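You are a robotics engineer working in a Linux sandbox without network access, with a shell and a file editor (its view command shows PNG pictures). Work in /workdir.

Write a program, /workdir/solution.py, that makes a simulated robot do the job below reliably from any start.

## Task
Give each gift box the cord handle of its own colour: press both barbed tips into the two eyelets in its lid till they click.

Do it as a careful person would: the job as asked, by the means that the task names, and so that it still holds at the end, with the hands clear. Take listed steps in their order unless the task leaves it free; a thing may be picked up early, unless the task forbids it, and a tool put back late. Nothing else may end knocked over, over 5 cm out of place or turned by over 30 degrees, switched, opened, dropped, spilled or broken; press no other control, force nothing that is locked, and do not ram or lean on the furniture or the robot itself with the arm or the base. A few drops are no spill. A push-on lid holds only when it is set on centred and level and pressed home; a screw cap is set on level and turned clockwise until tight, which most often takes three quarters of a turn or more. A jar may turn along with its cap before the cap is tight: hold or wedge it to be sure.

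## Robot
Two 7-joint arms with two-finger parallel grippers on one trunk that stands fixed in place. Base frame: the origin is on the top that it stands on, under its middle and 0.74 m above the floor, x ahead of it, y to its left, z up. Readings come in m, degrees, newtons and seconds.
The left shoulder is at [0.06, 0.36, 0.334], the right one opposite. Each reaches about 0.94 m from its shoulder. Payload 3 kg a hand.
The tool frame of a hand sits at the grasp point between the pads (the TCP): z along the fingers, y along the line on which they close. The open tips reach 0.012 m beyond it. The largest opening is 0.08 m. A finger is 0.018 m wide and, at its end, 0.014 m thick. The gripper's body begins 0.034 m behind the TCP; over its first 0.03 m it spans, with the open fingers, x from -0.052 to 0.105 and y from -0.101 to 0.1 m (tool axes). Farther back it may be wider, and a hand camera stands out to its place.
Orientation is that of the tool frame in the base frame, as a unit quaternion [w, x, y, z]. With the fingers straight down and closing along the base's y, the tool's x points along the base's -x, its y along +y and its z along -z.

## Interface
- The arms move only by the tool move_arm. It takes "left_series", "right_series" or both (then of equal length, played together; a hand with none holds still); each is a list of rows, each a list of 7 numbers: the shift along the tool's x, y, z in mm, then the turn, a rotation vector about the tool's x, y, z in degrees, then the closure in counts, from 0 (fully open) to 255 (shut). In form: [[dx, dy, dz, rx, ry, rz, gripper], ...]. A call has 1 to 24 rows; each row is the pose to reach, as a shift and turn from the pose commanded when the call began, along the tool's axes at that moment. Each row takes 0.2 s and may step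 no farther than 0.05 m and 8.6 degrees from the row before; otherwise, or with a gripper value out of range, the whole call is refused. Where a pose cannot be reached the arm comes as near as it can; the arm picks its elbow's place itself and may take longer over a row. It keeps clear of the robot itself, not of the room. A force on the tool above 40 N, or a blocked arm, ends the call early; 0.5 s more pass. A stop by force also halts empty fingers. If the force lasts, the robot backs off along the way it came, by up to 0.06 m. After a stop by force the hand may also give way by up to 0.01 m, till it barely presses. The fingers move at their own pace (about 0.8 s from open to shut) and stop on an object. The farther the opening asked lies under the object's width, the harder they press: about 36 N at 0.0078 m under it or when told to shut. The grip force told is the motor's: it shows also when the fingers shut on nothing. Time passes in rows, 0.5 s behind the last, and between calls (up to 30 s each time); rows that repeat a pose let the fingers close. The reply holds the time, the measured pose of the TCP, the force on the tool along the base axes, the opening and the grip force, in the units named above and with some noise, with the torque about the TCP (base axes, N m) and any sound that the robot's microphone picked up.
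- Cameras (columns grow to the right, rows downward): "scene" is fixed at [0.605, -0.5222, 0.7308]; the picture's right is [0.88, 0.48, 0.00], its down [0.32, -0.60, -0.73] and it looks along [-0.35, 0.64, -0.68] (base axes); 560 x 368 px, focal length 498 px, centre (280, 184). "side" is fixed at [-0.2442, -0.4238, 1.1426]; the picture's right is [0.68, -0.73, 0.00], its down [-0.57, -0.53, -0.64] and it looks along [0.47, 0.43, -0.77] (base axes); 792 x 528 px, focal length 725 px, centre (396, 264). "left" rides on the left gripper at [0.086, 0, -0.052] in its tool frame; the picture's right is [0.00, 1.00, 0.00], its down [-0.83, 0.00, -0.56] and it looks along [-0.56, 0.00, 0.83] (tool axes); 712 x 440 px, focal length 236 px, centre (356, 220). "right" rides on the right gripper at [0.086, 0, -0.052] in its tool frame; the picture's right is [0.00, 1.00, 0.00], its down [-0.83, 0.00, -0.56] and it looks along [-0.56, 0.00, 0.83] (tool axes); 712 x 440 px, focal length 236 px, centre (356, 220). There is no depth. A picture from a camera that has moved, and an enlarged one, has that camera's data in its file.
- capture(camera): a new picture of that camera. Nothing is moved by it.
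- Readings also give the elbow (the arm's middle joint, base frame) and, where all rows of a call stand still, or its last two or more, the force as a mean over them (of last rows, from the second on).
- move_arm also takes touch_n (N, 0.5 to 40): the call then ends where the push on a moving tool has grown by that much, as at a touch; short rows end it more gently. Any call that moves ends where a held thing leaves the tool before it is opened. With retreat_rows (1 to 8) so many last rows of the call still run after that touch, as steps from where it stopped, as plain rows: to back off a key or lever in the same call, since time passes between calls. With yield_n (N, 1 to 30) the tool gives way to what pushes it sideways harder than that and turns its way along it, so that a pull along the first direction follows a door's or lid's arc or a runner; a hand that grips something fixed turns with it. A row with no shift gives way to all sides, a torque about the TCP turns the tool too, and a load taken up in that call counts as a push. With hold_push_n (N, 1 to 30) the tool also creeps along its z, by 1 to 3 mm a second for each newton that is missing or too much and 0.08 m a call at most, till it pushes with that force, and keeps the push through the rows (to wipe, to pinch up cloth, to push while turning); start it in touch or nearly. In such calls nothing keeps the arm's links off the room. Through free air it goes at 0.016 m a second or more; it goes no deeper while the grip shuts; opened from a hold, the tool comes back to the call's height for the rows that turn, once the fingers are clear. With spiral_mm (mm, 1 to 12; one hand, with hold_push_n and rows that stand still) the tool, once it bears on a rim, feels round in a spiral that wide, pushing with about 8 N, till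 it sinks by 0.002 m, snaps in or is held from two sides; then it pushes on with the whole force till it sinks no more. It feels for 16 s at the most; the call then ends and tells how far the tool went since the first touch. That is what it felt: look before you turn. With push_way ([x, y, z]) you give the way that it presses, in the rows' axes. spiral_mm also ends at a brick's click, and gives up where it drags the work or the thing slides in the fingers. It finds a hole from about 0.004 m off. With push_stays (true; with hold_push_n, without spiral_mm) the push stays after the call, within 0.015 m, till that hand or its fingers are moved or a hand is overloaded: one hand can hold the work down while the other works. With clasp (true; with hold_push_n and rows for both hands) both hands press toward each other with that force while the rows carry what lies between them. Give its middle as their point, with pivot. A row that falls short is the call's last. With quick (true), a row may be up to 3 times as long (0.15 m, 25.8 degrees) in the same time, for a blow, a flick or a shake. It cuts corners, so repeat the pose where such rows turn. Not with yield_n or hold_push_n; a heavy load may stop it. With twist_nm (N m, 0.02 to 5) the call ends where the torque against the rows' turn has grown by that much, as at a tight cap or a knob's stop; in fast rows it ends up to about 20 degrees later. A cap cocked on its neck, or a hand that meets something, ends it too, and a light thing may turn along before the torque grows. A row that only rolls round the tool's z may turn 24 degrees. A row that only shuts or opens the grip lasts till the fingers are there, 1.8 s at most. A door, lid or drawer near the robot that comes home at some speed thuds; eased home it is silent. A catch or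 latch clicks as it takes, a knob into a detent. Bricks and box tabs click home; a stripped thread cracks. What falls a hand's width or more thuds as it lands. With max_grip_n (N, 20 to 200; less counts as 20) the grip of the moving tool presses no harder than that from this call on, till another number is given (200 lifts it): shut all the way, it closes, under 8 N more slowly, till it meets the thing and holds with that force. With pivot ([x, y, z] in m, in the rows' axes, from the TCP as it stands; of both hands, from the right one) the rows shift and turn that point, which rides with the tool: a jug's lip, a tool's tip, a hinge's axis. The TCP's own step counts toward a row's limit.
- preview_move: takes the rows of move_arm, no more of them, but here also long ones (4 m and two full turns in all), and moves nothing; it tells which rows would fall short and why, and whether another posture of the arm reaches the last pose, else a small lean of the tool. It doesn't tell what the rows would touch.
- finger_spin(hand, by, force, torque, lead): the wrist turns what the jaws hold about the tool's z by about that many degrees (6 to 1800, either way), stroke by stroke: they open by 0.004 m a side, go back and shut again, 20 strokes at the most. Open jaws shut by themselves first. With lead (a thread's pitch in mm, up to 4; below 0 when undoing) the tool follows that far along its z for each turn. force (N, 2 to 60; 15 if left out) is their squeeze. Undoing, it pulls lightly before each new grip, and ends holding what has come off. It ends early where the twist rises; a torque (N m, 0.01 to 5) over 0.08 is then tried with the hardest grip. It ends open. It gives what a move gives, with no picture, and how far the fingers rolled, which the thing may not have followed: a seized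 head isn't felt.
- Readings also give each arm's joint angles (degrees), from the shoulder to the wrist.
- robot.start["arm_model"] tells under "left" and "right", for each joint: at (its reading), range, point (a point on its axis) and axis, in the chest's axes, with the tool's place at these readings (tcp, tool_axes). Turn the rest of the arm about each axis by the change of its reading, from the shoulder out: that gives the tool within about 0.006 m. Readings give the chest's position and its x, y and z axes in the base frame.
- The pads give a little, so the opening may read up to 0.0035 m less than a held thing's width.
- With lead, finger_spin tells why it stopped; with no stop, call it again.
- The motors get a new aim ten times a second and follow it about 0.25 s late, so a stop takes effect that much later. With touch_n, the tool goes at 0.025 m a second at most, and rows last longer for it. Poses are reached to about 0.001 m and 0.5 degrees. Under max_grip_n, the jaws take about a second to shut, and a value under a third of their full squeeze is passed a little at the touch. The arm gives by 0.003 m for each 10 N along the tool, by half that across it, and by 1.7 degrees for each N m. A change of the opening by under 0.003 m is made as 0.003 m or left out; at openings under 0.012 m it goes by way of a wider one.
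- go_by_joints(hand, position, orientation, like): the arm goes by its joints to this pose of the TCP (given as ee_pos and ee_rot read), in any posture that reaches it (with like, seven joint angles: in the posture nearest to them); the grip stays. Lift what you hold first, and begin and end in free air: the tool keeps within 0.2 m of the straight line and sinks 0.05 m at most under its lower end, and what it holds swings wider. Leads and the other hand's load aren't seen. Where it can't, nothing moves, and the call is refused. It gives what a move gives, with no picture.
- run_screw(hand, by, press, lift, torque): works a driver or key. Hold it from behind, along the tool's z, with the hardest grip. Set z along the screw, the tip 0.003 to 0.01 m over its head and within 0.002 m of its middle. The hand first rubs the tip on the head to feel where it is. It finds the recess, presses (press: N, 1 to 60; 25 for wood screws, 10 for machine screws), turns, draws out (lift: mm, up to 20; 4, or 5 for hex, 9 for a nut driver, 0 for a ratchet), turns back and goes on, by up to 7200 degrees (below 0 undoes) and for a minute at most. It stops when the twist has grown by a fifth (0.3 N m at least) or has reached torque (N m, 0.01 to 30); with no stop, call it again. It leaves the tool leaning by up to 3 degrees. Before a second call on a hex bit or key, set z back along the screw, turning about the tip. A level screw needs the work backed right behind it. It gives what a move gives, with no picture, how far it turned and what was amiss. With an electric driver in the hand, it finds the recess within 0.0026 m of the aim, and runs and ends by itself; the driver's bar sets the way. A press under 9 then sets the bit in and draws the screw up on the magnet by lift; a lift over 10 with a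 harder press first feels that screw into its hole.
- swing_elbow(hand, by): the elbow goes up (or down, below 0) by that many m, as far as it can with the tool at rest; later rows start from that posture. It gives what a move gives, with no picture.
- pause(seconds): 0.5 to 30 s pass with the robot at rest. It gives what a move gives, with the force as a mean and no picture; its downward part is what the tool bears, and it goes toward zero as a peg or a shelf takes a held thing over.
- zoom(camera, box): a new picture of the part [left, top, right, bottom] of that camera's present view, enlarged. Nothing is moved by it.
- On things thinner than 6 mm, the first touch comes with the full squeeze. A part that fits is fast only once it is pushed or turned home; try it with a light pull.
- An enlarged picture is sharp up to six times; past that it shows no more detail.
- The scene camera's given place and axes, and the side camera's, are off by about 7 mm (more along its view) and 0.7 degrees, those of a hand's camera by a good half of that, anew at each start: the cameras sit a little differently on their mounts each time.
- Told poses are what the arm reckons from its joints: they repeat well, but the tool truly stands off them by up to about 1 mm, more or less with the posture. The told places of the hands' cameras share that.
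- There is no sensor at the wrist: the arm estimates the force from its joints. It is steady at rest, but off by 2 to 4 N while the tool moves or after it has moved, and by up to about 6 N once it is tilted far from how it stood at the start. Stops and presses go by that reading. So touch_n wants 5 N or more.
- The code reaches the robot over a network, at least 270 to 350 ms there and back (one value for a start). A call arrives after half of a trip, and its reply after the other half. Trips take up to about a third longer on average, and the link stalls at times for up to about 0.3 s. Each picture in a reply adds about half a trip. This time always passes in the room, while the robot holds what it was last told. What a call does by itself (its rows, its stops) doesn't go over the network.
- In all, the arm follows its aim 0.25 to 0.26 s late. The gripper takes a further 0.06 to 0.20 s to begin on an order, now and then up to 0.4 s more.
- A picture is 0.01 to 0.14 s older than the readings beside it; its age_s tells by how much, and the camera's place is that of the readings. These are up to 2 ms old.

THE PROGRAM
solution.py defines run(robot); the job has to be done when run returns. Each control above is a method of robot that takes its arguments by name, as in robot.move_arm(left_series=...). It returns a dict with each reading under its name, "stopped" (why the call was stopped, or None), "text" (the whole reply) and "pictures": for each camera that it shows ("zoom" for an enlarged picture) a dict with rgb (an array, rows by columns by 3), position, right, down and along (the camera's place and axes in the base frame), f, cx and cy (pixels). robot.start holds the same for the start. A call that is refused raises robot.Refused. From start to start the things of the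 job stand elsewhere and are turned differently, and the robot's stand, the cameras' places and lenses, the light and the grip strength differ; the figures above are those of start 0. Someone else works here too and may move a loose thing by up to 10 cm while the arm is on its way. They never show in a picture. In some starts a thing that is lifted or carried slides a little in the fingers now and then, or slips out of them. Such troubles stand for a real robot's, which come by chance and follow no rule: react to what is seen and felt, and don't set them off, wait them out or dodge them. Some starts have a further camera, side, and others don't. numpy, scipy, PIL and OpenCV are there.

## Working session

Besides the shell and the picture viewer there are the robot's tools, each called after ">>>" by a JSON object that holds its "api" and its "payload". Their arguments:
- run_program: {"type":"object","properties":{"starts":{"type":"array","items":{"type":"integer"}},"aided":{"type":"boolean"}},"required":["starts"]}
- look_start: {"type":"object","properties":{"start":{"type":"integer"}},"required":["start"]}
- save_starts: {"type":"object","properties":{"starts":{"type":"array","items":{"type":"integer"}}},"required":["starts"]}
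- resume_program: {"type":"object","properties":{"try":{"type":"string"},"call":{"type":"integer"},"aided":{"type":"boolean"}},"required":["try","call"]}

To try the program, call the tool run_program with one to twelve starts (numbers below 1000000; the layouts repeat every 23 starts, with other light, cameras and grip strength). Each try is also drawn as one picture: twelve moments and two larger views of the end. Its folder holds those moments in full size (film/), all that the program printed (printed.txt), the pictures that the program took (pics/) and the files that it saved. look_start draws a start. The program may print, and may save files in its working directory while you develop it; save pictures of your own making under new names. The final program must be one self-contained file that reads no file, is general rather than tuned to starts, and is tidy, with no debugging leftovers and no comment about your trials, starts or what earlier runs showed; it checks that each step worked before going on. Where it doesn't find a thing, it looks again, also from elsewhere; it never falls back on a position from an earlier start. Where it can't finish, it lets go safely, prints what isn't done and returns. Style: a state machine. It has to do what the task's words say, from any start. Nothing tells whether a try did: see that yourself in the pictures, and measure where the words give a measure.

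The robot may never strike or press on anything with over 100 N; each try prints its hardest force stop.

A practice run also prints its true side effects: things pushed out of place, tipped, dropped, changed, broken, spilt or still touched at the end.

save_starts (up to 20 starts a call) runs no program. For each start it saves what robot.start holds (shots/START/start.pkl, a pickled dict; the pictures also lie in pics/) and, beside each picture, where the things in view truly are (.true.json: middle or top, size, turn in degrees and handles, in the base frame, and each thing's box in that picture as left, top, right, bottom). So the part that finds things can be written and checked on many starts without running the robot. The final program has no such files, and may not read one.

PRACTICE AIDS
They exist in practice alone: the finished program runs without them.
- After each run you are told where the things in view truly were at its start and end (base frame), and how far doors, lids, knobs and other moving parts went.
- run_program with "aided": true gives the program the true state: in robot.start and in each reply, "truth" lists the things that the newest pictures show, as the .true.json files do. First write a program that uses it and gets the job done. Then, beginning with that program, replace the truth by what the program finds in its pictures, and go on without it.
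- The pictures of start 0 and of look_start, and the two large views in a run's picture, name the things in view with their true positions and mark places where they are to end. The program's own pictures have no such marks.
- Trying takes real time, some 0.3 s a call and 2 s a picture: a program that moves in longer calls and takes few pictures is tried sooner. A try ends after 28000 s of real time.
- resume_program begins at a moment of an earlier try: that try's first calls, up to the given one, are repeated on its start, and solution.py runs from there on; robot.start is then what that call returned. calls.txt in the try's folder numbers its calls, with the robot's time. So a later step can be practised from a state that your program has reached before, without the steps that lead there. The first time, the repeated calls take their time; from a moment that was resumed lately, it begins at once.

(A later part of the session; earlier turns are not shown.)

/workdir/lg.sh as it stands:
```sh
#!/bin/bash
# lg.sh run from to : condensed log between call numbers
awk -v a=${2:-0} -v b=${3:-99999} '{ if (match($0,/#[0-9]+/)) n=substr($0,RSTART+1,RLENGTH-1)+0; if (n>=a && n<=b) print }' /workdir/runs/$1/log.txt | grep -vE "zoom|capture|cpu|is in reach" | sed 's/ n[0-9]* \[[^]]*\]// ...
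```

>>> {"api": "run_program", "payload": {"starts": [142,121,120,161,162,163,164,165,166,167,168,169], "aided": true}}

```text
start 142: the program ran to its end; ended at 670 s after 321 calls; force stops 0; side effects: none; picture: runs/029_start142/film.png
truly, at the start (base frame, m): purple cord handle middle [0.278, -0.085, 0.003]; purple cord tip middle [0.343, -0.045, 0.007], turned -82.0 degrees; purple cord tip middle [0.351, -0.105, 0.007], turned -82.0 degrees; pink cord handle middle [0.226, -0.205, 0.003]; pink cord tip middle [0.284, -0.156, 0.007], turned -72.0 degrees; pink cord tip middle [0.302, -0.213, 0.007], turned -72.0 degrees; green cord handle middle [0.181, 0.021, 0.003]; green cord tip middle [0.254, 0.043, 0.007], turned -96.0 degrees; green cord tip middle [0.247, -0.017, 0.007], turned -96.0 degrees; green gift box middle [0.432, -0.234, 0.03], turned -76.0 degrees; handle chart middle [0.617, -0.124, 0.113], turned -94.0 degrees; purple gift box middle [0.421, 0.095, 0.03], turned -95.0 degrees; pink gift box middle [0.431, -0.077, 0.03], turned -92.0 degrees; purple cord spool middle [0.635, 0.38, 0.045], turned -90.0 degrees; green webbing roll middle [0.625, -0.53, 0.013], turned -90.0 degrees
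truly, at the end (base frame, m): purple cord handle middle [0.453, 0.094, 0.062]; purple cord tip middle [0.418, 0.059, 0.066], turned 128.0 degrees; purple cord tip middle [0.424, 0.13, 0.066], turned -49.0 degrees; pink cord handle middle [0.388, -0.142, 0.027]; pink cord tip middle [0.304, -0.192, 0.007], turned 175.0 degrees; pink cord tip middle [0.43, -0.113, 0.066], turned 21.0 degrees; green cord handle middle [0.463, -0.228, 0.062]; green cord tip middle [0.441, -0.269, 0.066], turned 128.0 degrees; green cord tip middle [0.423, -0.199, 0.066], turned -28.0 degrees
Not done: 1 of 2 tips aren't in the box at [ 0.43 -0.08].
670 s ScagClumPo ScagClCLRgClumPo ScacagCLRgClumPo ScagCLRgo ScacagClumPo ScagCLRgClumPo ScacacacacacacacacacacacacacacacacacacacSF [2, 1, 2]

start 121: the program ran to its end; ended at 590 s after 329 calls; force stops 0; side effects: none; picture: runs/029_start121/film.png
truly, at the start (base frame, m): purple cord handle middle [0.263, -0.09, 0.003]; purple cord tip middle [0.338, -0.092, 0.007], turned -115.0 degrees; purple cord tip middle [0.313, -0.146, 0.007], turned -115.0 degrees; pink cord handle middle [0.137, -0.154, 0.003]; pink cord tip middle [0.208, -0.126, 0.007], turned -92.0 degrees; pink cord tip middle [0.206, -0.186, 0.007], turned -92.0 degrees; green cord handle middle [0.257, 0.071, 0.003]; green cord tip middle [0.331, 0.086, 0.007], turned -102.0 degrees; green cord tip middle [0.319, 0.027, 0.007], turned -102.0 degrees; green gift box middle [0.406, -0.279, 0.03], turned -93.0 degrees; handle chart middle [0.618, 0.012, 0.113], turned -92.0 degrees; purple gift box middle [0.449, 0.097, 0.03], turned -68.0 degrees; pink gift box middle [0.439, -0.093, 0.03], turned -71.0 degrees; purple cord spool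 middle [0.635, 0.38, 0.045], turned -90.0 degrees; green webbing roll middle [0.625, -0.53, 0.013], turned -90.0 degrees
truly, at the end (base frame, m): purple cord handle middle [0.461, 0.105, 0.076]; purple cord tip middle [0.436, 0.13, 0.066], turned 160.0 degrees; purple cord tip middle [0.462, 0.062, 0.066], turned 19.0 degrees; pink cord handle middle [0.447, -0.107, 0.072]; pink cord tip middle [0.427, -0.059, 0.066], turned 42.0 degrees; pink cord tip middle [0.451, -0.127, 0.066], turned -47.0 degrees; green cord handle middle [0.385, -0.28, 0.073]; green cord tip middle [0.405, -0.315, 0.066], turned -68.0 degrees; green cord tip middle [0.409, -0.243, 0.066], turned 8.0 degrees
590 s ScagClumPo ScagCLRgClumPXPo ScagClumPo ScagClumPo ScagClumPXPo ScagCLRgClumPo SF [2, 2, 2]

start 120: the program ran to its end; ended at 667 s after 386 calls; force stops 0; side effects: none; picture: runs/029_start120/film.png
truly, at the start (base frame, m): purple cord handle middle [0.163, -0.056, 0.003]; purple cord tip middle [0.212, 0.002, 0.007], turned -64.0 degrees; purple cord tip middle [0.238, -0.052, 0.007], turned -64.0 degrees; pink cord handle middle [0.032, -0.139, 0.003]; pink cord tip middle [0.1, -0.106, 0.007], turned -88.0 degrees; pink cord tip middle [0.102, -0.166, 0.007], turned -88.0 degrees; green cord handle middle [0.13, 0.116, 0.003]; green cord tip middle [0.167, 0.183, 0.007], turned -52.0 degrees; green cord tip middle [0.204, 0.136, 0.007], turned -52.0 degrees; handle chart middle [0.527, 0.024, 0.113], turned -89.0 degrees; purple cord spool middle [0.535, 0.43, 0.045], turned -90.0 degrees; purple gift box middle [0.317, 0.124, 0.03], turned -87.0 degrees; green webbing roll middle [0.525, -0.48, 0.013], turned -90.0 degrees; pink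 gift box middle [0.347, -0.05, 0.03], turned -106.0 degrees; green gift box middle [0.338, -0.206, 0.03], turned -83.0 degrees
truly, at the end (base frame, m): purple cord handle middle [0.329, 0.131, 0.078]; purple cord tip middle [0.316, 0.16, 0.066], turned 107.0 degrees; purple cord tip middle [0.319, 0.088, 0.066], turned 161.0 degrees; pink cord handle middle [0.359, -0.056, 0.076]; pink cord tip middle [0.337, -0.084, 0.066], turned 28.0 degrees; pink cord tip middle [0.357, -0.015, 0.066], turned -13.0 degrees; green cord handle middle [0.351, -0.206, 0.075]; green cord tip middle [0.342, -0.242, 0.066], turned 163.0 degrees; green cord tip middle [0.334, -0.17, 0.066], turned 148.0 degrees
666 s ScagClumPo ScagClumPo ScagCLRgClumPo ScaScagCLRgClumPo ScagCLRgCCLRgClumPo ScagCLRgClumPo SF [2, 2, 2]

start 161: the program ran to its end; ended at 614 s after 337 calls; force stops 0; side effects: none; picture: runs/029_start161/film.png
truly, at the start (base frame, m): purple cord handle middle [0.228, 0.011, 0.003]; purple cord tip middle [0.293, 0.051, 0.007], turned -81.0 degrees; purple cord tip middle [0.302, -0.008, 0.007], turned -81.0 degrees; pink cord handle middle [0.237, -0.12, 0.003]; pink cord tip middle [0.296, -0.073, 0.007], turned -75.0 degrees; pink cord tip middle [0.312, -0.131, 0.007], turned -75.0 degrees; green cord handle middle [0.24, 0.312, 0.003]; green cord tip middle [0.316, 0.306, 0.007], turned -118.0 degrees; green cord tip middle [0.288, 0.253, 0.007], turned -118.0 degrees; handle chart middle [0.613, 0.127, 0.113], turned -92.0 degrees; purple cord spool middle [0.635, 0.53, 0.045], turned -90.0 degrees; purple gift box middle [0.449, 0.236, 0.03], turned -78.0 degrees; green gift box middle [0.445, -0.124, 0.03], turned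 -117.0 degrees; pink gift box middle [0.435, 0.044, 0.03], turned -84.0 degrees; green webbing roll middle [0.625, -0.38, 0.013], turned -90.0 degrees
truly, at the end (base frame, m): purple cord handle middle [0.462, 0.245, 0.077]; purple cord tip middle [0.442, 0.272, 0.066], turned 139.0 degrees; purple cord tip middle [0.456, 0.202, 0.066], turned 41.0 degrees; pink cord handle middle [0.44, 0.04, 0.074]; pink cord tip middle [0.431, 0.08, 0.066], turned 31.0 degrees; pink cord tip middle [0.439, 0.009, 0.066], turned 36.0 degrees; green cord handle middle [0.456, -0.133, 0.072]; green cord tip middle [0.461, -0.092, 0.066], turned -144.0 degrees; green cord tip middle [0.428, -0.156, 0.066], turned 158.0 degrees
614 s ScagClumPXPo ScagClumPXPo ScagClumPo ScagCLRgClumPo ScagCLRgClumPo ScagCLRgClumPo SF [2, 2, 2]

start 162: the program ran to its end; ended at 610 s after 310 calls; force stops 0; side effects: none; picture: runs/029_start162/film.png
truly, at the start (base frame, m): purple cord handle middle [0.247, -0.017, 0.003]; purple cord tip middle [0.319, -0.015, 0.007], turned -107.0 degrees; purple cord tip middle [0.301, -0.074, 0.006], turned -107.0 degrees; pink cord handle middle [0.2, -0.2, 0.003]; pink cord tip middle [0.245, -0.138, 0.007], turned -59.0 degrees; pink cord tip middle [0.276, -0.19, 0.007], turned -59.0 degrees; green cord handle middle [0.174, -0.031, 0.003]; green cord tip middle [0.213, 0.034, 0.006], turned -59.0 degrees; green cord tip middle [0.243, -0.012, 0.007], turned -66.0 degrees; purple gift box middle [0.422, 0.1, 0.03], turned -62.0 degrees; green gift box middle [0.451, -0.274, 0.03], turned -104.0 degrees; handle chart middle [0.616, -0.127, 0.113], turned -93.0 degrees; pink gift box middle [0.414, -0.056, 0.03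], turned -79.0 degrees; purple cord spool middle [0.635, 0.38, 0.045], turned -90.0 degrees; green webbing roll middle [0.625, -0.53, 0.013], turned -90.0 degrees
truly, at the end (base frame, m): purple cord handle middle [0.434, 0.116, 0.073]; purple cord tip middle [0.439, 0.068, 0.066], turned -127.0 degrees; purple cord tip middle [0.405, 0.132, 0.066], turned -41.0 degrees; pink cord handle middle [0.444, -0.041, 0.065]; pink cord tip middle [0.407, -0.02, 0.066], turned 103.0 degrees; pink cord tip middle [0.421, -0.091, 0.066], turned -167.0 degrees; green cord handle middle [0.465, -0.282, 0.076]; green cord tip middle [0.46, -0.24, 0.066], turned 146.0 degrees; green cord tip middle [0.442, -0.309, 0.066], turned 33.0 degrees
609 s ScagCo ScagClumPo ScagClumPo ScagClumPo ScagCLRgClumPo ScagClumPo ScagClumPo SF [2, 2, 2]

start 163: the program ran to its end; ended at 521 s after 301 calls; force stops 0; side effects: none; picture: runs/029_start163/film.png
truly, at the start (base frame, m): purple cord handle middle [0.226, -0.042, 0.003]; purple cord tip middle [0.286, 0.004, 0.007], turned -76.0 degrees; purple cord tip middle [0.301, -0.054, 0.007], turned -76.0 degrees; pink cord handle middle [0.263, -0.128, 0.003]; pink cord tip middle [0.334, -0.102, 0.007], turned -94.0 degrees; pink cord tip middle [0.331, -0.162, 0.007], turned -94.0 degrees; green cord handle middle [0.213, 0.154, 0.003]; green cord tip middle [0.281, 0.187, 0.007], turned -87.0 degrees; green cord tip middle [0.284, 0.127, 0.007], turned -87.0 degrees; handle chart middle [0.623, 0.034, 0.113], turned -93.0 degrees; green gift box middle [0.438, -0.129, 0.03], turned -106.0 degrees; pink gift box middle [0.43, 0.049, 0.03], turned -108.0 degrees; purple cord spool middle [0.635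, 0.48, 0.045], turned -90.0 degrees; purple gift box middle [0.468, 0.207, 0.03], turned -95.0 degrees; green webbing roll middle [0.625, -0.43, 0.013], turned -90.0 degrees
truly, at the end (base frame, m): purple cord handle middle [0.468, 0.189, 0.078]; purple cord tip middle [0.462, 0.171, 0.069], turned -175.0 degrees; purple cord tip middle [0.471, 0.242, 0.066], turned 51.0 degrees; pink cord handle middle [0.452, 0.064, 0.073]; pink cord tip middle [0.419, 0.015, 0.066], turned 146.0 degrees; pink cord tip middle [0.441, 0.083, 0.066], turned -37.0 degrees; green cord handle middle [0.455, -0.141, 0.07]; green cord tip middle [0.448, -0.094, 0.066], turned 140.0 degrees; green cord tip middle [0.428, -0.163, 0.066], turned -153.0 degrees
521 s ScagClumPo ScagClumPo ScagClumPo ScagClumPo ScagClumPo ScagCLRgClumPXPo SF [2, 2, 2]

start 164: the program ran to its end; ended at 523 s after 292 calls; force stops 0; side effects: none; picture: runs/029_start164/film.png
truly, at the start (base frame, m): purple cord handle middle [0.209, 0.035, 0.003]; purple cord tip middle [0.265, 0.085, 0.007], turned -72.0 degrees; purple cord tip middle [0.284, 0.029, 0.007], turned -72.0 degrees; pink cord handle middle [0.202, -0.114, 0.003]; pink cord tip middle [0.278, -0.105, 0.007], turned -106.0 degrees; pink cord tip middle [0.261, -0.162, 0.007], turned -106.0 degrees; green cord handle middle [0.189, 0.175, 0.003]; green cord tip middle [0.262, 0.195, 0.007], turned -99.0 degrees; green cord tip middle [0.253, 0.135, 0.007], turned -99.0 degrees; handle chart middle [0.61, -0.008, 0.113], turned -87.0 degrees; purple gift box middle [0.44, 0.228, 0.03], turned -110.0 degrees; purple cord spool middle [0.635, 0.48, 0.045], turned -90.0 degrees; green gift box middle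 [0.425, -0.196, 0.03], turned -94.0 degrees; green webbing roll middle [0.625, -0.43, 0.013], turned -90.0 degrees; pink gift box middle [0.416, 0.037, 0.03], turned -120.0 degrees
truly, at the end (base frame, m): purple cord handle middle [0.468, 0.217, 0.063]; purple cord tip middle [0.427, 0.195, 0.066], turned -149.0 degrees; purple cord tip middle [0.452, 0.262, 0.066], turned 11.0 degrees; pink cord handle middle [0.445, 0.032, 0.066]; pink cord tip middle [0.398, 0.006, 0.066], turned -171.0 degrees; pink cord tip middle [0.433, 0.069, 0.066], turned -27.0 degrees; green cord handle middle [0.435, -0.202, 0.072]; green cord tip middle [0.428, -0.16, 0.066], turned 142.0 degrees; green cord tip middle [0.423, -0.232, 0.066], turned -140.0 degrees
523 s ScagClumPo ScagCLRgClumPo ScagClumPo ScagClumPo ScagClumPo ScagClumPo SF [2, 2, 2]

start 165: the program ran to its end; ended at 675 s after 361 calls; force stops 0; side effects: none; picture: runs/029_start165/film.png
truly, at the start (base frame, m): purple cord handle middle [0.278, -0.085, 0.003]; purple cord tip middle [0.343, -0.045, 0.007], turned -82.0 degrees; purple cord tip middle [0.351, -0.105, 0.007], turned -82.0 degrees; pink cord handle middle [0.226, -0.206, 0.003]; pink cord tip middle [0.284, -0.156, 0.007], turned -73.0 degrees; pink cord tip middle [0.302, -0.213, 0.007], turned -73.0 degrees; green cord handle middle [0.181, 0.021, 0.003]; green cord tip middle [0.254, 0.043, 0.007], turned -96.0 degrees; green cord tip middle [0.247, -0.017, 0.007], turned -96.0 degrees; green gift box middle [0.432, -0.234, 0.03], turned -76.0 degrees; handle chart middle [0.617, -0.124, 0.113], turned -94.0 degrees; purple gift box middle [0.421, 0.094, 0.03], turned -95.0 degrees; purple cord spool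 middle [0.635, 0.38, 0.045], turned -90.0 degrees; pink gift box middle [0.431, -0.077, 0.03], turned -92.0 degrees; green webbing roll middle [0.625, -0.53, 0.013], turned -90.0 degrees
truly, at the end (base frame, m): purple cord handle middle [0.448, 0.083, 0.07]; purple cord tip middle [0.424, 0.13, 0.066], turned 0.0 degrees; purple cord tip middle [0.418, 0.058, 0.066], turned 9.0 degrees; pink cord handle middle [0.419, -0.094, 0.075]; pink cord tip middle [0.433, -0.041, 0.066], turned 167.0 degrees; pink cord tip middle [0.43, -0.113, 0.066], turned 18.0 degrees; green cord handle middle [0.463, -0.23, 0.063]; green cord tip middle [0.441, -0.27, 0.066], turned 127.0 degrees; green cord tip middle [0.423, -0.2, 0.066], turned -70.0 degrees
675 s ScagClumPo ScagCLRgClumPo ScagClumPo ScagClClClCLRgClumPo ScacagCLRgClumPo ScagCLRgClumPo SF [2, 2, 2]

start 166: the program ran to its end; ended at 784 s after 436 calls; force stops 0; side effects: none; picture: runs/029_start166/film.png
truly, at the start (base frame, m): purple cord handle middle [0.163, -0.056, 0.003]; purple cord tip middle [0.212, 0.002, 0.007], turned -64.0 degrees; purple cord tip middle [0.238, -0.052, 0.007], turned -64.0 degrees; pink cord handle middle [0.032, -0.139, 0.003]; pink cord tip middle [0.1, -0.106, 0.007], turned -88.0 degrees; pink cord tip middle [0.102, -0.166, 0.007], turned -88.0 degrees; green cord handle middle [0.13, 0.116, 0.003]; green cord tip middle [0.167, 0.183, 0.007], turned -52.0 degrees; green cord tip middle [0.204, 0.136, 0.007], turned -52.0 degrees; handle chart middle [0.527, 0.024, 0.113], turned -89.0 degrees; green gift box middle [0.338, -0.206, 0.03], turned -83.0 degrees; pink gift box middle [0.347, -0.05, 0.03], turned -106.0 degrees; purple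 gift box middle [0.317, 0.124, 0.03], turned -87.0 degrees; purple cord spool middle [0.535, 0.43, 0.045], turned -90.0 degrees; green webbing roll middle [0.525, -0.48, 0.013], turned -90.0 degrees
truly, at the end (base frame, m): purple cord handle middle [0.328, 0.129, 0.078]; purple cord tip middle [0.315, 0.159, 0.066], turned 102.0 degrees; purple cord tip middle [0.319, 0.088, 0.066], turned 158.0 degrees; pink cord handle middle [0.359, -0.057, 0.076]; pink cord tip middle [0.337, -0.085, 0.066], turned 28.0 degrees; pink cord tip middle [0.356, -0.015, 0.066], turned -9.0 degrees; green cord handle middle [0.354, -0.211, 0.073]; green cord tip middle [0.342, -0.242, 0.066], turned 83.0 degrees; green cord tip middle [0.334, -0.17, 0.066], turned 12.0 degrees
784 s ScagClumPo ScagClumPo ScagCLRgClumPXPo ScagCLRgClumPo ScagCLRgCCLRgClumClumCLRgClumPo ScagCLRgClumPo SF [2, 2, 2]

start 167: the program ran to its end; ended at 604 s after 332 calls; force stops 0; side effects: none; picture: runs/029_start167/film.png
truly, at the start (base frame, m): purple cord handle middle [0.263, -0.09, 0.003]; purple cord tip middle [0.338, -0.092, 0.007], turned -115.0 degrees; purple cord tip middle [0.313, -0.147, 0.007], turned -115.0 degrees; pink cord handle middle [0.137, -0.154, 0.003]; pink cord tip middle [0.208, -0.126, 0.007], turned -92.0 degrees; pink cord tip middle [0.206, -0.186, 0.007], turned -92.0 degrees; green cord handle middle [0.257, 0.071, 0.003]; green cord tip middle [0.331, 0.086, 0.007], turned -102.0 degrees; green cord tip middle [0.319, 0.027, 0.007], turned -102.0 degrees; handle chart middle [0.618, 0.012, 0.113], turned -92.0 degrees; purple gift box middle [0.449, 0.097, 0.03], turned -68.0 degrees; green gift box middle [0.406, -0.279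, 0.03], turned -93.0 degrees; pink gift box middle [0.439, -0.093, 0.03], turned -71.0 degrees; purple cord spool middle [0.635, 0.38, 0.045], turned -90.0 degrees; green webbing roll middle [0.625, -0.53, 0.013], turned -90.0 degrees
truly, at the end (base frame, m): purple cord handle middle [0.458, 0.107, 0.076]; purple cord tip middle [0.436, 0.13, 0.066], turned 161.0 degrees; purple cord tip middle [0.462, 0.063, 0.066], turned 43.0 degrees; pink cord handle middle [0.47, -0.091, 0.063]; pink cord tip middle [0.427, -0.059, 0.066], turned 19.0 degrees; pink cord tip middle [0.451, -0.127, 0.066], turned 17.0 degrees; green cord handle middle [0.427, -0.266, 0.075]; green cord tip middle [0.408, -0.244, 0.066], turned 88.0 degrees; green cord tip middle [0.404, -0.316, 0.066], turned 20.0 degrees
604 s ScagClumPXPXPo ScagClumPo ScagClumPo ScagCLo ScagCLRgClumPo ScagClumPo ScagClumPo SF [2, 2, 2]

start 168: the program ran to its end; ended at 561 s after 296 calls; force stops 0; side effects: none; picture: runs/029_start168/film.png
truly, at the start (base frame, m): purple cord handle middle [0.292, 0.016, 0.003]; purple cord tip middle [0.339, 0.076, 0.007], turned -62.0 degrees; purple cord tip middle [0.368, 0.023, 0.007], turned -62.0 degrees; pink cord handle middle [0.258, -0.194, 0.003]; pink cord tip middle [0.307, -0.135, 0.007], turned -63.0 degrees; pink cord tip middle [0.334, -0.189, 0.007], turned -63.0 degrees; green cord handle middle [0.136, 0.13, 0.003]; green cord tip middle [0.211, 0.143, 0.007], turned -104.0 degrees; green cord tip middle [0.197, 0.084, 0.007], turned -104.0 degrees; handle chart middle [0.624, 0.035, 0.113], turned -91.0 degrees; purple cord spool middle [0.635, 0.48, 0.045], turned -90.0 degrees; green gift box middle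 [0.429, -0.172, 0.03], turned -111.0 degrees; purple gift box middle [0.422, 0.166, 0.03], turned -99.0 degrees; green webbing roll middle [0.625, -0.43, 0.013], turned -90.0 degrees; pink gift box middle [0.456, 0.008, 0.03], turned -94.0 degrees
truly, at the end (base frame, m): purple cord handle middle [0.401, 0.171, 0.073]; purple cord tip middle [0.417, 0.131, 0.066], turned -103.0 degrees; purple cord tip middle [0.428, 0.202, 0.066], turned -10.0 degrees; pink cord handle middle [0.472, 0.004, 0.076]; pink cord tip middle [0.454, -0.028, 0.066], turned 62.0 degrees; pink cord tip middle [0.459, 0.044, 0.066], turned -24.0 degrees; green cord handle middle [0.459, -0.18, 0.065]; green cord tip middle [0.417, -0.206, 0.066], turned 168.0 degrees; green cord tip middle [0.442, -0.139, 0.066], turned -37.0 degrees; pink gift box middle [0.456, 0.008, 0.03], turned -94.0 degrees; purple gift box middle [0.422, 0.166, 0.03], turned -99.0 degrees; handle chart middle [0.624, 0.035, 0.113], turned -91.0 degrees
561 s ScagClumPo ScagClumPo ScagCLRgClumPo ScagClumPo ScagClumPo ScagClumPo SF [2, 2, 2]

start 169: the program ran to its end; ended at 719 s after 389 calls; force stops 0; side effects: none; picture: runs/029_start169/film.png
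truly, at the start (base frame, m): purple cord handle middle [0.135, -0.011, 0.003]; purple cord tip middle [0.197, 0.039, 0.006], turned -80.0 degrees; purple cord tip middle [0.208, -0.025, 0.006], turned -81.0 degrees; pink cord handle middle [0.093, -0.055, 0.003]; pink cord tip middle [0.153, -0.003, 0.006], turned -61.0 degrees; pink cord tip middle [0.164, -0.059, 0.006], turned -70.0 degrees; green cord handle middle [0.179, 0.12, 0.003]; green cord tip middle [0.242, 0.163, 0.007], turned -79.0 degrees; green cord tip middle [0.253, 0.104, 0.007], turned -79.0 degrees; handle chart middle [0.524, 0.123, 0.113], turned -89.0 degrees; green gift box middle [0.328, -0.054, 0.03], turned -86.0 degrees; pink gift box middle [0.345, 0.085, 0.03], turned -90.0 degrees; purple cord spool middle [0.535, 0.53, 0.045], turned -90.0 degrees; purple gift box middle [0.352, 0.25, 0.03], turned -96.0 degrees
truly, at the end (base frame, m): purple cord handle middle [0.385, 0.261, 0.063]; purple cord tip middle [0.355, 0.286, 0.066], turned -72.0 degrees; purple cord tip middle [0.349, 0.214, 0.066], turned 152.0 degrees; pink cord handle middle [0.362, 0.09, 0.074]; pink cord tip middle [0.346, 0.049, 0.066], turned 18.0 degrees; pink cord tip middle [0.345, 0.121, 0.066], turned 26.0 degrees; green cord handle middle [0.316, -0.066, 0.075]; green cord tip middle [0.33, -0.09, 0.068], turned -122.0 degrees; green cord tip middle [0.325, -0.018, 0.066], turned 29.0 degrees
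719 s ScagClumPo ScagCLRgClumPo ScagCLRgClumPo Scao ScagCLRgClumPo ScagCLRgClClumPo ScagCLRgClumPo SF [2, 2, 2]
```

```bash
cd /workdir; ./lg.sh 029_start142 112 205 230 | grep -v "^  *hold" | cut -c1-230 | head -120
```

```text
 #114 244.6 move_arm l -> [ 0.4461 -0.1846 0.1703] F [-0.5 -0.9 -0.8] w 0.0109 q [ -12. 58. 68. 118. -142. 36. 98.]
 #115 246.1 move_arm l -> [ 0.4462 -0.184 0.1144] F [ 0.1 -0.7 -0.5] w 0.0109 q [ -9. 64. 64. 116. -149. 39. 101.]
 #116 247.3 move_arm l -> [ 0.4177 -0.192 0.1211] F [ 0.3 -0.8 -1.1] w 0.0109 q [ -8. 63. 66. 119. -148. 42. 102.]
 boxes -75 [0.4222 0.0951] 84.9 [0 0] m0; -17 [ 0.4321 -0.0767] 88.2 [0 0] m0; 126 [ 0.4323 -0.2324] 103.8 [1 0] m2
 eyelet [ 0.4237 -0.1974 0.0605] felt 0.0605
line_up @247.3 #116
 boxes -75 [0.4222 0.0951] 84.9 [0 0] m0; -17 [ 0.4321 -0.0767] 88.2 [0 0] m0; 126 [ 0.4323 -0.2324] 103.8 [1 0] m2
 eyelet [ 0.4239 -0.1973 0.0605] felt 0.0605
aim @247.3 #118
 #119 250.2 move_arm l -> [ 0.4169 -0.1912 0.0972] F [-0.5 0.1 -1.1] w 0.0109 q [ -8. 67. 64. 118. -152. 43. 102.]
press @250.2 #120
 #121 252.5 move_arm l -> [ 0.4169 -0.1913 0.0915] F [ 0.3 -0.1 -0.4] w 0.0109 q [ -8. 68. 64. 118. -153. 43. 103.]
 #122 253.8 move_arm l -> [ 0.417 -0.1908 0.0898] F [ 0.7 -1.2 0.4] w 0.0109 q [ -8. 68. 64. 118. -153. 43. 103.]
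 #123 255.1 move_arm l -> [ 0.417 -0.1909 0.0887] F [-0.1 0.1 2.2] w 0.0109 q [ -8. 68. 64. 118. -153. 43. 103.]
 #124 256.4 move_arm l -> [ 0.417 -0.191 0.0875] F [-0.3 0.1 4.5] w 0.0109 q [ -8. 68. 64. 118. -154. 43. 103.]
 #125 257.6 move_arm l -> [ 0.417 -0.191 0.0851] F [0.3 1.1 6.4] w 0.0109 q [ -8. 69. 64. 118. -154. 43. 103.]
 #126 258.9 move_arm l -> [ 0.4168 -0.191 0.0838] F [ 0.2 1.2 10.5] w 0.0109 q [ -8. 69. 63. 118. -154. 43. 103.]
 #127 260.2 move_arm l -> [ 0.4168 -0.1912 0.08 ] F [0.1 1.1 7.7] w 0.0109 q [ -7. 69. 63. 118. -155. 43. 103.] <heard: snap>
 #128 261.5 move_arm l -> [ 0.4167 -0.1914 0.079 ] F [-0.4 3.3 12.6] w 0.0109 q [ -7. 69. 63. 118. -155. 44. 104.]
 #129 262.9 move_arm l -> [ 0.4168 -0.1914 0.079 ] F [0.3 1.6 2. ] w 0.0109 q [ -7. 69. 63. 118. -154. 43. 103.]
 eyelet [ 0.4239 -0.1973 0.0605] felt 0.0605
let_go @262.9 #129
 #130 264.6 move_arm l -> [ 0.4168 -0.1914 0.0781] F [-0.5 0.3 -0.7] w 0.0279 q [ -7. 70. 63. 117. -155. 43. 103.]
 #131 266.7 move_arm l -> [ 0.3853 -0.1537 0.1373] F [ 0.2 -0.2 -1.9] w 0.0279 q [ -18. 64. 72. 131. -149. 47. 100.]
 #132 267.9 move_arm l -> [ 0.3854 -0.1527 0.2005] F [-0.5 0.1 -1.3] w 0.0279 q [ -22. 59. 79. 132. -139. 45. 96.]
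survey @267.9 #132
 #133 270.9 go_by_joints l -> [ 0.5392 -0.0156 0.5385] F [ 1.5 -1.6 -1. ] w 0.0279 q [ 6. -5. 44. 108. -62. 66. 69.]
 #134 273.8 go_by_joints l -> [0.3627 0. 0.4214] F [1.2 1.6 1.3] w 0.0279 q [ 44. -8. -0. 112. 14. 90. 42.]
 boxes -75 [0.4228 0.0958] 84.9 [0 0] m0; -17 [ 0.4328 -0.076 ] 88.1 [0 0] m0; 126 [ 0.4323 -0.2324] 103.8 [1 1] m2
 tips -75 [ 0.358 -0.102 0.006] 8 s1.21 c0; -75 [ 0.35 -0.043 0.006] 9 s1.20 c0; -17 [ 0.309 -0.209 0.006] 18 s1.11 c0; -17 [ 0.291 -0.152 0.006] 18 s1.10 c0
choose @273.8 #135
 plan left hue -17 cost 7.1 first [ 0.273 -0.158 0.34 184.895 -50. ] last [ 0.273 -0.158 0.016 184.895 -50. ] about 
approach @273.8 #135
 #136 294.0 go_by_joints l -> [ 0.2728 -0.1582 0.3395] F [ 1.1 -1.9 -1.2] w 0.0279 q [ 60. 2. 21. 122. -57. 67. -65.]
 #137 294.0 preview_move l left hand would fall short: row 1, 2, 3 (row 1: the arm would meet the other arm; short by 0.084 m and 0.0 degrees; another posture of the arm reaches the last pose)
choose @294.0 #137
 plan left hue -17 cost 7.6 first [ 0.291 -0.215 0.34 197.853 -14. ] last [ 0.291 -0.215 0.016 197.853 -14. ] about 
approach @294.0 #137
 #138 311.8 go_by_joints l -> [ 0.2905 -0.2158 0.3401] F [ 0.3 -0.6 -0.4] w 0.0279 q [ 70. 12. 2. 102. -16. 67. -84.]
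 #140 314.7 move_arm l -> [ 0.2923 -0.2149 0.1258] F [ 0.3 -0.6 -0.5] w 0.0279 q [ 71. 28. -0. 112. -21. 42. -75.]
 tip [ 0.3092 -0.2095 0.0063] -> along -1.0 side -0.6 turn -2 s1.28
 #143 317.5 move_arm l -> [ 0.2896 -0.2173 0.0503] F [ 0.5 -0.6 -0.2] w 0.0279 q [ 71. 37. -1. 110. -24. 35. -74.]
 tip [ 0.3086 -0.211 0.0063] -> along 0.0 side -0.2 turn 2 s1.26
 #145 320.5 move_arm l -> [ 0.2905 -0.2154 0.0161] F [ 2.1 -0.2 0.2] w 0.0279 q [ 72. 42. -2. 108. -26. 31. -70.]
grasp @320.5 #145
 #146 322.2 move_arm l -> [ 0.2905 -0.2153 0.0162] F [ 2. -0.3 0.1] w 0.0115 q [ 72. 42. -2. 108. -26. 31. -70.]
 #147 323.3 move_arm l -> [ 0.291 -0.2153 0.0502] F [ 0.4 -0.8 -0.7] w 0.0115 q [ 70. 37. -0. 110. -25. 35. -72.]
carry @323.3 #148
 #149 328.9 move_arm l -> [ 0.2909 -0.2156 0.3399] F [ 2.1 0.3 -1. ] w 0.0109 q [ 68. 12. 5. 102. -16. 67. -84.]
 plan left hue -17 cost 7.6 first [ 0.291 -0.215 0.34 197.853 -14. ] last [ 0.291 -0.215 0.016 197.853 -14. ] about 
lay_down @328.9 #150
 #151 352.9 go_by_joints l -> [ 0.1847 -0.01 0.3199] F [ 0. -0.2 -0.1] w 0.0109 q [ 61. -26. 15. 146. -8. 63. -72.]
 #153 354.9 move_arm l -> [ 0.1839 -0.0103 0.2454] F [1.2 0.4 0.3] w 0.0109 q [ 60. -19. 17. 152. -11. 50. -68.]
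 #154 357.2 move_arm l -> [0.2601 0.0351 0.1143] F [-0.1 0.6 0.5] w 0.0109 q [ 47. 0. 12. 158. -33. 26. -60.]
 #155 359.1 move_arm l -> [0.3242 0.0706 0.0435] F [0.6 0.3 0.3] w 0.0109 q [ 43. 16. 1. 152. -60. 16. -48.]
 #156 361.0 move_arm l -> [0.3233 0.0703 0.0183] F [0.4 1. 3.5] w 0.0109 q [ 45. 21. -1. 149. -67. 15. -41.]
 plan left hue -17 cost 7.4 first [ 0.184 -0.01 0.32 210. -14.207] last [ 0.324 0.071 0.14 210. -43. ] about 
regrip @361.0 #156
 #157 362.7 move_arm l -> [0.3233 0.0702 0.0182] F [0.8 0.5 1.4] w 0.0178 q [ 45. 21. -1. 149. -67. 15. -41.]
 #158 364.4 move_arm l -> [0.3241 0.0697 0.0183] F [ 1.4 -0.7 -0.9] w 0.0178 q [ 61. 24. -2. 145. -78. 43. -17.]
 tip [0.34 0.08 0.0063] -> along -0.9 side -0.9 turn -0 s1.24
 #160 366.3 move_arm l -> [0.3221 0.0685 0.0152] F [ 2.3 -1. -0.3] w 0.0178 q [ 62. 25. -2. 144. -78. 43. -16.]
grasp @366.3 #160
 #161 368.1 move_arm l -> [0.322 0.0685 0.0152] F [ 2.1 -1.3 -0.1] w 0.0111 q [ 62. 25. -2. 144. -79. 44. -15.]
 #162 369.4 move_arm l -> [0.3222 0.0695 0.0503] F [ 2. -1.9 -0.8] w 0.0111 q [ 61. 18. -1. 148. -75. 45. -21.]
carry @369.4 #163
 #164 373.2 move_arm l -> [0.3223 0.0689 0.3398] F [ 2. -1.1 0.1] w 0.0111 q [ 65. -26. 0. 148. -46. 70. -63.]
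 #166 379.7 go_by_joints l -> [ 0.2406 -0.1521 0.32 ] F [0.1 1.1 0.5] w 0.0111 q [121. -8. -50. 130. -5. 44. -12.]
 plan left hue -17 cost 6.6 first [ 0.241 -0.152 0.32 -85. 11.642] last [ 0.398 -0.072 0.147 -50. 46.642] about 0
locate_eyelet @379.7 #167
 #171 385.7 move_arm l -> [ 0.2412 -0.152 0.2399] F [-0.2 1.3 -0.1] w 0.0111 q [121. 1. -51. 138. 11. 25. -24.]
 #172 387.2 move_arm l -> [ 0.3091 -0.1331 0.2278] F [-0.1 -0.1 -0.5] w 0.0111 q [115. 5. -49. 140. 29. 14. -35.]
 #173 388.7 move_arm l -> [ 0.3654 -0.119 0.1944] F [ 0. 0.3 -0.3] w 0.0111 q [ 97. 14. -31. 132. 88. 5. -82.]
 #174 390.2 move_arm l -> [ 0.4149 -0.1075 0.1454] F [-0.9 0.7 -1.1] w 0.0111 q [ 98. 28. -40. 123. 134. 10. -116.]
 #175 391.6 move_arm l -> [ 0.4249 -0.1066 0.1199] F [ 0.8 0.5 -1. ] w 0.0111 q [ 104. 36. -47. 122. 150. 16. -123.]
 boxes -75 [0.4228 0.0958] 84.9 [0 0] m0; -17 [ 0.4332 -0.0763] 88.1 [0 0] m2; 126 [ 0.4323 -0.2324] 103.8 [1 1] m2
 eyelet [ 0.432 -0.1123 0.0605] felt 0.0605
line_up @391.6 #175
 boxes -75 [0.4228 0.0958] 84.9 [0 0] m0; -17 [ 0.4332 -0.0763] 88.1 [0 0] m2; 126 [ 0.4323 -0.2324] 103.8 [1 1] m2
 eyelet [ 0.4318 -0.1125 0.0605] felt 0.0605
aim @391.6 #177
 #178 394.4 move_arm l -> [ 0.4242 -0.1066 0.0964] F [ 0.7 -0.2 -1. ] w 0.0111 q [ 104. 40. -46. 122. 152. 19. -123.]
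press @394.4 #179
 #180 396.6 move_arm l -> [ 0.4242 -0.1067 0.0906] F [ 0. 0.7 -0.2] w 0.0111 q [ 104. 41. -46. 122. 152. 20. -123.]
 #181 397.9 move_arm l -> [ 0.4242 -0.1068 0.0893] F [ 0. -0.2 1.5] w 0.0111 q [ 104. 41. -46. 122. 153. 20. -124.]
 #182 399.3 move_arm l -> [ 0.4243 -0.1068 0.0881] F [-0.2 -0.2 3.2] w 0.0111 q [ 104. 41. -46. 122. 153. 20. -124.]
 #183 400.6 move_arm l -> [ 0.4242 -0.1066 0.0858] F [-0.2 0.4 3.6] w 0.0111 q [ 104. 42. -46. 122. 153. 20. -124.]
 #184 401.9 move_arm l -> [ 0.4242 -0.1067 0.0846] F [-0.5 0.6 9.4] w 0.0111 q [ 104. 42. -46. 122. 154. 21. -124.]
 #185 403.2 move_arm l -> [ 0.4243 -0.1065 0.0834] F [-0.1 1.6 13.9] w 0.0111 q [ 104. 42. -46. 122. 154. 21. -124.]
 #186 404.6 move_arm l -> [ 0.4244 -0.1065 0.0791] F [0.6 0.2 8.7] w 0.0111 q [ 104. 43. -46. 122. 154. 22. -124.] <heard: snap>
 #187 405.9 move_arm l -> [ 0.4244 -0.1065 0.0791] F [-0.3 1.2 16. ] w 0.0111 q [ 104. 43. -46. 122. 154. 22. -124.]
 #188 407.2 move_arm l -> [ 0.4245 -0.1066 0.0791] F [ 1.1 -0.3 2.5] w 0.0111 q [ 104. 43. -46. 122. 154. 21. -124.]
 eyelet [ 0.4318 -0.1125 0.0605] felt 0.0605
let_go @407.2 #188
 #189 409.1 move_arm l -> [ 0.4245 -0.1068 0.0782] F [ 1. 0.6 -0.4] w 0.0281 q [ 104. 43. -46. 122. 154. 22. -124.]
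 #190 411.2 move_arm l -> [ 0.3957 -0.0726 0.1447] F [ 0.3 0.8 -1.1] w 0.0281 q [ 113. 28. -55. 131. 152. 16. -129.]
 #191 412.5 move_arm l -> [ 0.3965 -0.0736 0.1996] F [-0.1 0.1 -0.9] w 0.0281 q [ 117. 19. -58. 131. 147. 8. -129.]
survey @412.5 #191
 #192 417.8 go_by_joints l -> [0.3632 0.0004 0.4218] F [0.4 0.8 2.6] w 0.0281 q [ 79. -9. -33. 112. 10. 89. 46.]
 boxes -75 [0.423 0.0955] 84.8 [0 0] m0; -17 [ 0.4328 -0.0764] 88.1 [1 0] m2; 126 [ 0.4323 -0.2324] 103.8 [1 1] m2
 tips -75 [ 0.35 -0.043 0.006] 9 s1.22 c0; -75 [ 0.359 -0.103 0.006] 7 s1.21 c0; -17 [ 0.279 -0.166 0.006] -166 s1.15 c0
choose @417.8 #193
 plan left hue -17 cost 0.3 first [ 0.297 -0.161 0.14 13.92 0. ] last [ 0.297 -0.161 0.014 13.92 0. ] about 
approach @417.8 #193
 #194 428.5 go_by_joints l -> [ 0.2967 -0.1613 0.14 ] F [0.8 1.1 0.9] w 0.0281 q [ 65. 20. 1. 122. -0. 38. 80.]
 #196 430.1 move_arm l -> [ 0.2972 -0.1611 0.124 ] F [1.2 0.1 0.7] w 0.0281 q [ 64. 22. 1. 123. -0. 35. 79.]
 tip [ 0.2786 -0.1657 0.0063] -> along 0.3 side 0.4 turn -1 s1.26
 #199 432.9 move_arm l -> [ 0.2975 -0.1611 0.0489] F [1. 1.5 0.5] w 0.0281 q [ 65. 32. 1. 121. -1. 27. 80.]
 tip [ 0.2783 -0.1659 0.0063] -> along 0.8 side 0.3 turn -2 s1.24
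 #201 435.8 move_arm l -> [ 0.2961 -0.1628 0.0138] F [2.7 0. 0.3] w 0.0281 q [ 64. 37. 1. 119. -2. 24. 78.]
grasp @435.8 #201
 #202 437.7 move_arm l -> [ 0.296 -0.1627 0.0138] F [ 2.4 -0.4 0.1] w 0.0113 q [ 64. 37. 1. 119. -2. 24. 78.]
 #203 439.0 move_arm l -> [ 0.296 -0.1622 0.0508] F [1.2 0.1 0.8] w 0.0113 q [ 64. 31. 2. 121. -2. 28. 78.]
carry @439.0 #204
 #205 443.1 move_arm l -> [ 0.2957 -0.1613 0.13 ] F [ 1.6 -0.1 1. ] w 0.0113 q [ 64. 21. 2. 123. -1. 36. 77.]
```

```bash
cd /workdir; ./lg.sh 029_start142 205 232 230; ./lg.sh 029_start142 296 321 250 | grep -v "^approach\|^choose" | head -40; grep -h "would fall short" runs/02[5-9]*/log.txt | sed 's/.*(row [0-9]*: //; s/;.*//' | sort | uniq -c; grep -c "other arm" runs/02[5-9]*/log.txt | grep -v ":0"
```

```text
 #205 443.1 move_arm l -> [ 0.2957 -0.1613 0.13 ] F [ 1.6 -0.1 1. ] w 0.0113 q [ 64. 21. 2. 123. -1. 36. 77.]
 hold [30.3641 1.3309 7.128 ] 0.2 -> [30.5744 1.1618 7.3913] 0.2 y0.6
 plan left hue -17 cost 0.3 first [ 0.297 -0.161 0.14 13.92 0. ] last [ 0.297 -0.161 0.014 13.92 0. ] about 
lay_down @443.1 #206
 #207 455.7 go_by_joints l -> [ 0.2948 -0.162 0.12 ] F [ 2.1 0. -0.6] w 0.0113 q [ 37. 23. 24. 130. -63. 14. -112.]
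 #209 457.8 move_arm l -> [ 0.2948 -0.1621 0.0412] F [ 1.2 -0.2 -0.8] w 0.0113 q [ 46. 35. 13. 122. -85. 9. -92.]
 #210 459.7 move_arm l -> [ 0.2948 -0.1619 0.0178] F [0.7 0.1 2.7] w 0.0113 q [ 47. 38. 12. 120. -90. 9. -87.]
 plan left hue -17 cost 8.6 first [ 0.295 -0.162 0.12 490. -22.206] last [ 0.298 -0.168 0.14 490. -36. ] about 
regrip @459.7 #210
 #211 461.6 move_arm l -> [ 0.2948 -0.162 0.0178] F [ 1.6 -0.4 2.4] w 0.0183 q [ 47. 38. 12. 120. -90. 9. -87.]
 #212 462.9 move_arm l -> [ 0.298 -0.168 0.0182] F [-0.4 -0.4 3.3] w 0.0181 q [ 43. 39. 19. 118. -131. 19. -48.]
 tip [ 0.3104 -0.1824 0.0063] -> along 5.6 side -1.3 turn -22 s1.31
 #214 464.9 move_arm l -> [ 0.3015 -0.1747 0.0175] F [0.3 2.9 8.6] w 0.0185 q [ 44. 40. 18. 117. -130. 18. -50.]
grasp @464.9 #214
 #215 466.5 move_arm l -> [ 0.3023 -0.1749 0.0174] F [0.5 2.3 6.7] w 0.0073 q [ 44. 40. 18. 117. -129. 18. -50.]
 #216 469.2 move_arm l -> [ 0.3022 -0.1749 0.0184] F [-1.3 0.7 -0.4] w 0.0181 q [ 44. 40. 18. 117. -129. 18. -50.]
 #217 470.9 move_arm l -> [ 0.3021 -0.1748 0.0187] F [-1.2 0.1 0.1] w 0.0021 q [ 44. 40. 18. 117. -129. 18. -50.]
let_go @470.9 #217
 #218 472.7 move_arm l -> [ 0.302 -0.1748 0.0181] F [-0.7 -0.2 1.3] w 0.0281 q [ 44. 40. 18. 117. -129. 19. -50.]
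 #219 475.0 move_arm l -> [ 0.2796 -0.1475 0.088 ] F [ 1.1 0. -1.1] w 0.0281 q [ 43. 26. 18. 127. -124. 14. -52.]
 #220 476.7 move_arm l -> [ 0.2796 -0.1478 0.2004] F [ 0.7 0.4 -1.5] w 0.0281 q [ 45. 9. 15. 136. -87. 8. -86.]
survey @476.7 #220
 #221 480.8 go_by_joints l -> [ 0.3632 -0. 0.4216] F [1.2 0.5 1. ] w 0.0281 q [ 43. -7. 0. 112. 14. 90. 42.]
 boxes -75 [0.4229 0.0959] 84.9 [0 0] m0; -17 [ 0.4327 -0.0758] 88.1 [1 0] m4; 126 [ 0.4323 -0.2324] 103.8 [1 1] m2
 tips -75 [ 0.358 -0.102 0.006] 8 s1.22 c0; -75 [ 0.35 -0.043 0.006] 8 s1.19 c0; -17 [ 0.305 -0.199 0.006] -96 s1.20 c0
choose @480.8 #222
 plan right hue -17 cost 8.8 first [ 0.307 -0.18 0.14 -121.143 -42. ] last [ 0.307 -0.18 0.016 -121.143 -42. ] about 
approach @480.8 #222
 #223 491.5 go_by_joints l -> [0.2995 0.3604 0.6853] F [1.5 1.1 0.6] w 0.0281 q [ 0. -40. -0. 100. 0. 120. 0.]
choose @491.5 #223
 plan right hue -75 cost 10.4 first [ 0.331 -0.046 0.34 188.157 -36. ] last [ 0.331 -0.046 0.016 188.157 -36. ] about 
approach @491.5 #223
 #224 501.4 go_by_joints r -> [ 0.3312 -0.0459 0.3401] F [ 0.3 -2.2 1.3] w 0.0279 q [ 45. -35. 9. 159. -37. 35. -107.]
 #226 504.1 move_arm r -> [ 0.331 -0.045 0.1254] F [-1.2 -0.7 2.5] w 0.0279 q [ 21. 2. 29. 154. -101. 24. -43.]
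 tip [ 0.3502 -0.0429 0.0063] -> along -0.7 side -1.8 turn -0 s1.31
 #229 507.0 move_arm r -> [ 0.3295 -0.0479 0.0518] F [-0.5 -2. 2.1] w 0.0279 q [ 22. 18. 28. 150. -117. 33. -29.]
 tip [ 0.3497 -0.0448 0.0063] -> along 0.2 side -0.1 turn -0 s1.31
 #231 510.0 move_arm r -> [ 0.3318 -0.0478 0.0159] F [-2.4 -1.9 0.8] w 0.0279 q [ 23. 25. 27. 147. -121. 38. -25.]
grasp @510.0 #231
 #232 511.7 move_arm r -> [ 0.3318 -0.0479 0.0157] F [-2.3 -2. 0.8] w 0.0118 q [ 23. 26. 27. 147. -121. 38. -25.]
 hold [19.7938 0.9993 26.4669] 36.1 -> [21.6789 1.4731 26.985 ] 37.2 y0.0
 #299 624.6 move_arm l -> [0.4706 0.1361 0.1729] F [ 0.9 1.1 -0.8] w 0.0109 q [ 19. 0. 3. 150. 106. 38. -144.]
 #300 626.0 move_arm l -> [0.4706 0.1355 0.1171] F [-0.3 1.8 0.3] w 0.0109 q [ 18. 10. 2. 148. 113. 41. -154.]
 #301 627.8 move_arm l -> [0.42 0.1402 0.1221] F [-0.5 1.6 -0.4] w 0.0109 q [ 19. 4. 4. 156. 118. 41. -158.]
 boxes -75 [0.4217 0.097 ] 84.7 [1 0] m1; -17 [ 0.432 -0.0767] 88.1 [1 0] m5; 126 [ 0.4323 -0.2324] 103.8 [1 1] m2
 eyelet [0.425 0.1328 0.0605] felt 0.0605
line_up @627.8 #301
 hold [21.6789 1.4731 26.985 ] 37.2 -> [22.5093 1.8931 27.944 ] 37.2 y0.0
 boxes -75 [0.4217 0.097 ] 84.7 [1 0] m1; -17 [ 0.432 -0.0767] 88.1 [1 0] m5; 126 [ 0.4323 -0.2324] 103.8 [1 1] m2
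 eyelet [0.4251 0.1329 0.0605] felt 0.0605
aim @627.8 #303
 #304 630.6 move_arm l -> [0.4206 0.1399 0.0997] F [-0.6 1.2 -0.4] w 0.0109 q [ 19. 9. 3. 154. 120. 42. -162.]
 hold [22.5093 1.8931 27.944 ] 37.2 -> [21.999 1.3152 27.3691] 37.2 y-0.2
press @630.6 #305
 #306 632.8 move_arm l -> [0.4205 0.1396 0.0942] F [-0.3 1.4 -1.2] w 0.0109 q [ 19. 10. 3. 154. 120. 43. -162.]
 #307 634.1 move_arm l -> [0.4209 0.1396 0.0922] F [-0.1 1.2 1. ] w 0.0109 q [ 19. 10. 3. 154. 120. 43. -163.]
 #308 635.5 move_arm l -> [0.4209 0.1397 0.091 ] F [-0.6 0.7 2.7] w 0.0109 q [ 19. 10. 3. 154. 120. 43. -163.]
 #309 636.8 move_arm l -> [0.4209 0.1395 0.0886] F [0.8 0.7 2.2] w 0.0109 q [ 19. 11. 3. 154. 121. 43. -164.]
 #310 638.1 move_arm l -> [0.4209 0.1397 0.0872] F [-0.9 0.6 8. ] w 0.0109 q [ 19. 11. 3. 154. 121. 44. -164.]
 #311 639.4 move_arm l -> [0.4213 0.1395 0.086 ] F [-1.4 1.3 12.8] w 0.0109 q [ 19. 12. 3. 154. 121. 44. -164.]
 #312 640.6 move_arm l -> [0.4213 0.1396 0.0816] F [0.6 1.6 9.6] w 0.0109 q [ 19. 12. 3. 153. 122. 44. -165.] <heard: snap>
 #313 641.9 move_arm l -> [0.4214 0.1397 0.0815] F [-3.2 0.1 17.1] w 0.0109 q [ 19. 12. 3. 153. 121. 44. -165.]
 #314 643.3 move_arm l -> [0.4213 0.1397 0.0816] F [-0.2 -0.8 4.4] w 0.0109 q [ 19. 12. 3. 153. 121. 44. -165.]
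 eyelet [0.4251 0.1329 0.0605] felt 0.0605
let_go @643.3 #314
 #315 645.8 move_arm l -> [0.4213 0.1397 0.0815] F [0.4 1.7 0.5] w 0.0279 q [ 19. 12. 3. 153. 121. 44. -165.]
 #316 647.9 move_arm l -> [0.405 0.1851 0.1417] F [-0.3 -0.1 -1.1] w 0.0279 q [ 16. -4. 0. 162. 108. 43. -154.]
 #317 649.2 move_arm l -> [0.4043 0.1845 0.2002] F [-2. 1.1 0.2] w 0.0279 q [ 16. -17. 1. 165. 98. 40. -139.]
survey @649.2 #317
 #318 654.7 go_by_joints l -> [ 0.3633 -0.0001 0.4219] F [-0.4 1.7 1.6] w 0.0279 q [ 40. -7. 4. 112. 14. 90. 42.]
 boxes -75 [0.4217 0.097 ] 84.7 [1 1] m1; -17 [ 0.4324 -0.076 ] 88.1 [1 0] m5; 126 [ 0.4323 -0.2324] 103.8 [1 1] m2
 tips -17 [ 0.304 -0.199 0.006] -95 s1.17 c0
 plan right hue -17 cost 12.5 first [ 0.306 -0.18 0.14 -119.734 -42. ] last [ 0.306 -0.18 0.016 -119.734 -42. ] about 
 #320 658.7 go_by_joints l -> [0.2989 0.3604 0.6853] F [0.8 0.3 1.6] w 0.0279 q [ 0. -40. -0. 100. 0. 120. 0.]
 plan right hue -17 cost 17.8 first [ 0.306 -0.18 0.14 -119.734 -42. ] last [ 0.306 -0.18 0.016 -119.734 -42. ] about 
 plan right hue -17 cost 23.3 first [ 0.306 -0.18 0.14 -119.734 -42. ] last [ 0.306 -0.18 0.016 -119.734 -42. ] about 
 plan right hue -17 cost 28.8 first [ 0.306 -0.18 0.14 -119.734 -42. ] last [ 0.306 -0.18 0.016 -119.734 -42. ] about 
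 plan right hue -17 cost 34.3 first [ 0.306 -0.18 0.14 -119.734 -42. ] last [ 0.306 -0.18 0.016 -119.734 -42. ] about 
 plan right hue -17 cost 39.8 first [ 0.306 -0.18 0.14 -119.734 -42. ] last [ 0.306 -0.18 0.016 -119.734 -42. ] about 
 plan right hue -17 cost 45.3 first [ 0.306 -0.18 0.14 -119.734 -42. ] last [ 0.306 -0.18 0.016 -119.734 -42. ] about 
      3 the arm would meet the other arm
runs/027_start119/log.txt:1
runs/029_start142/log.txt:1
runs/029_start165/log.txt:1
```

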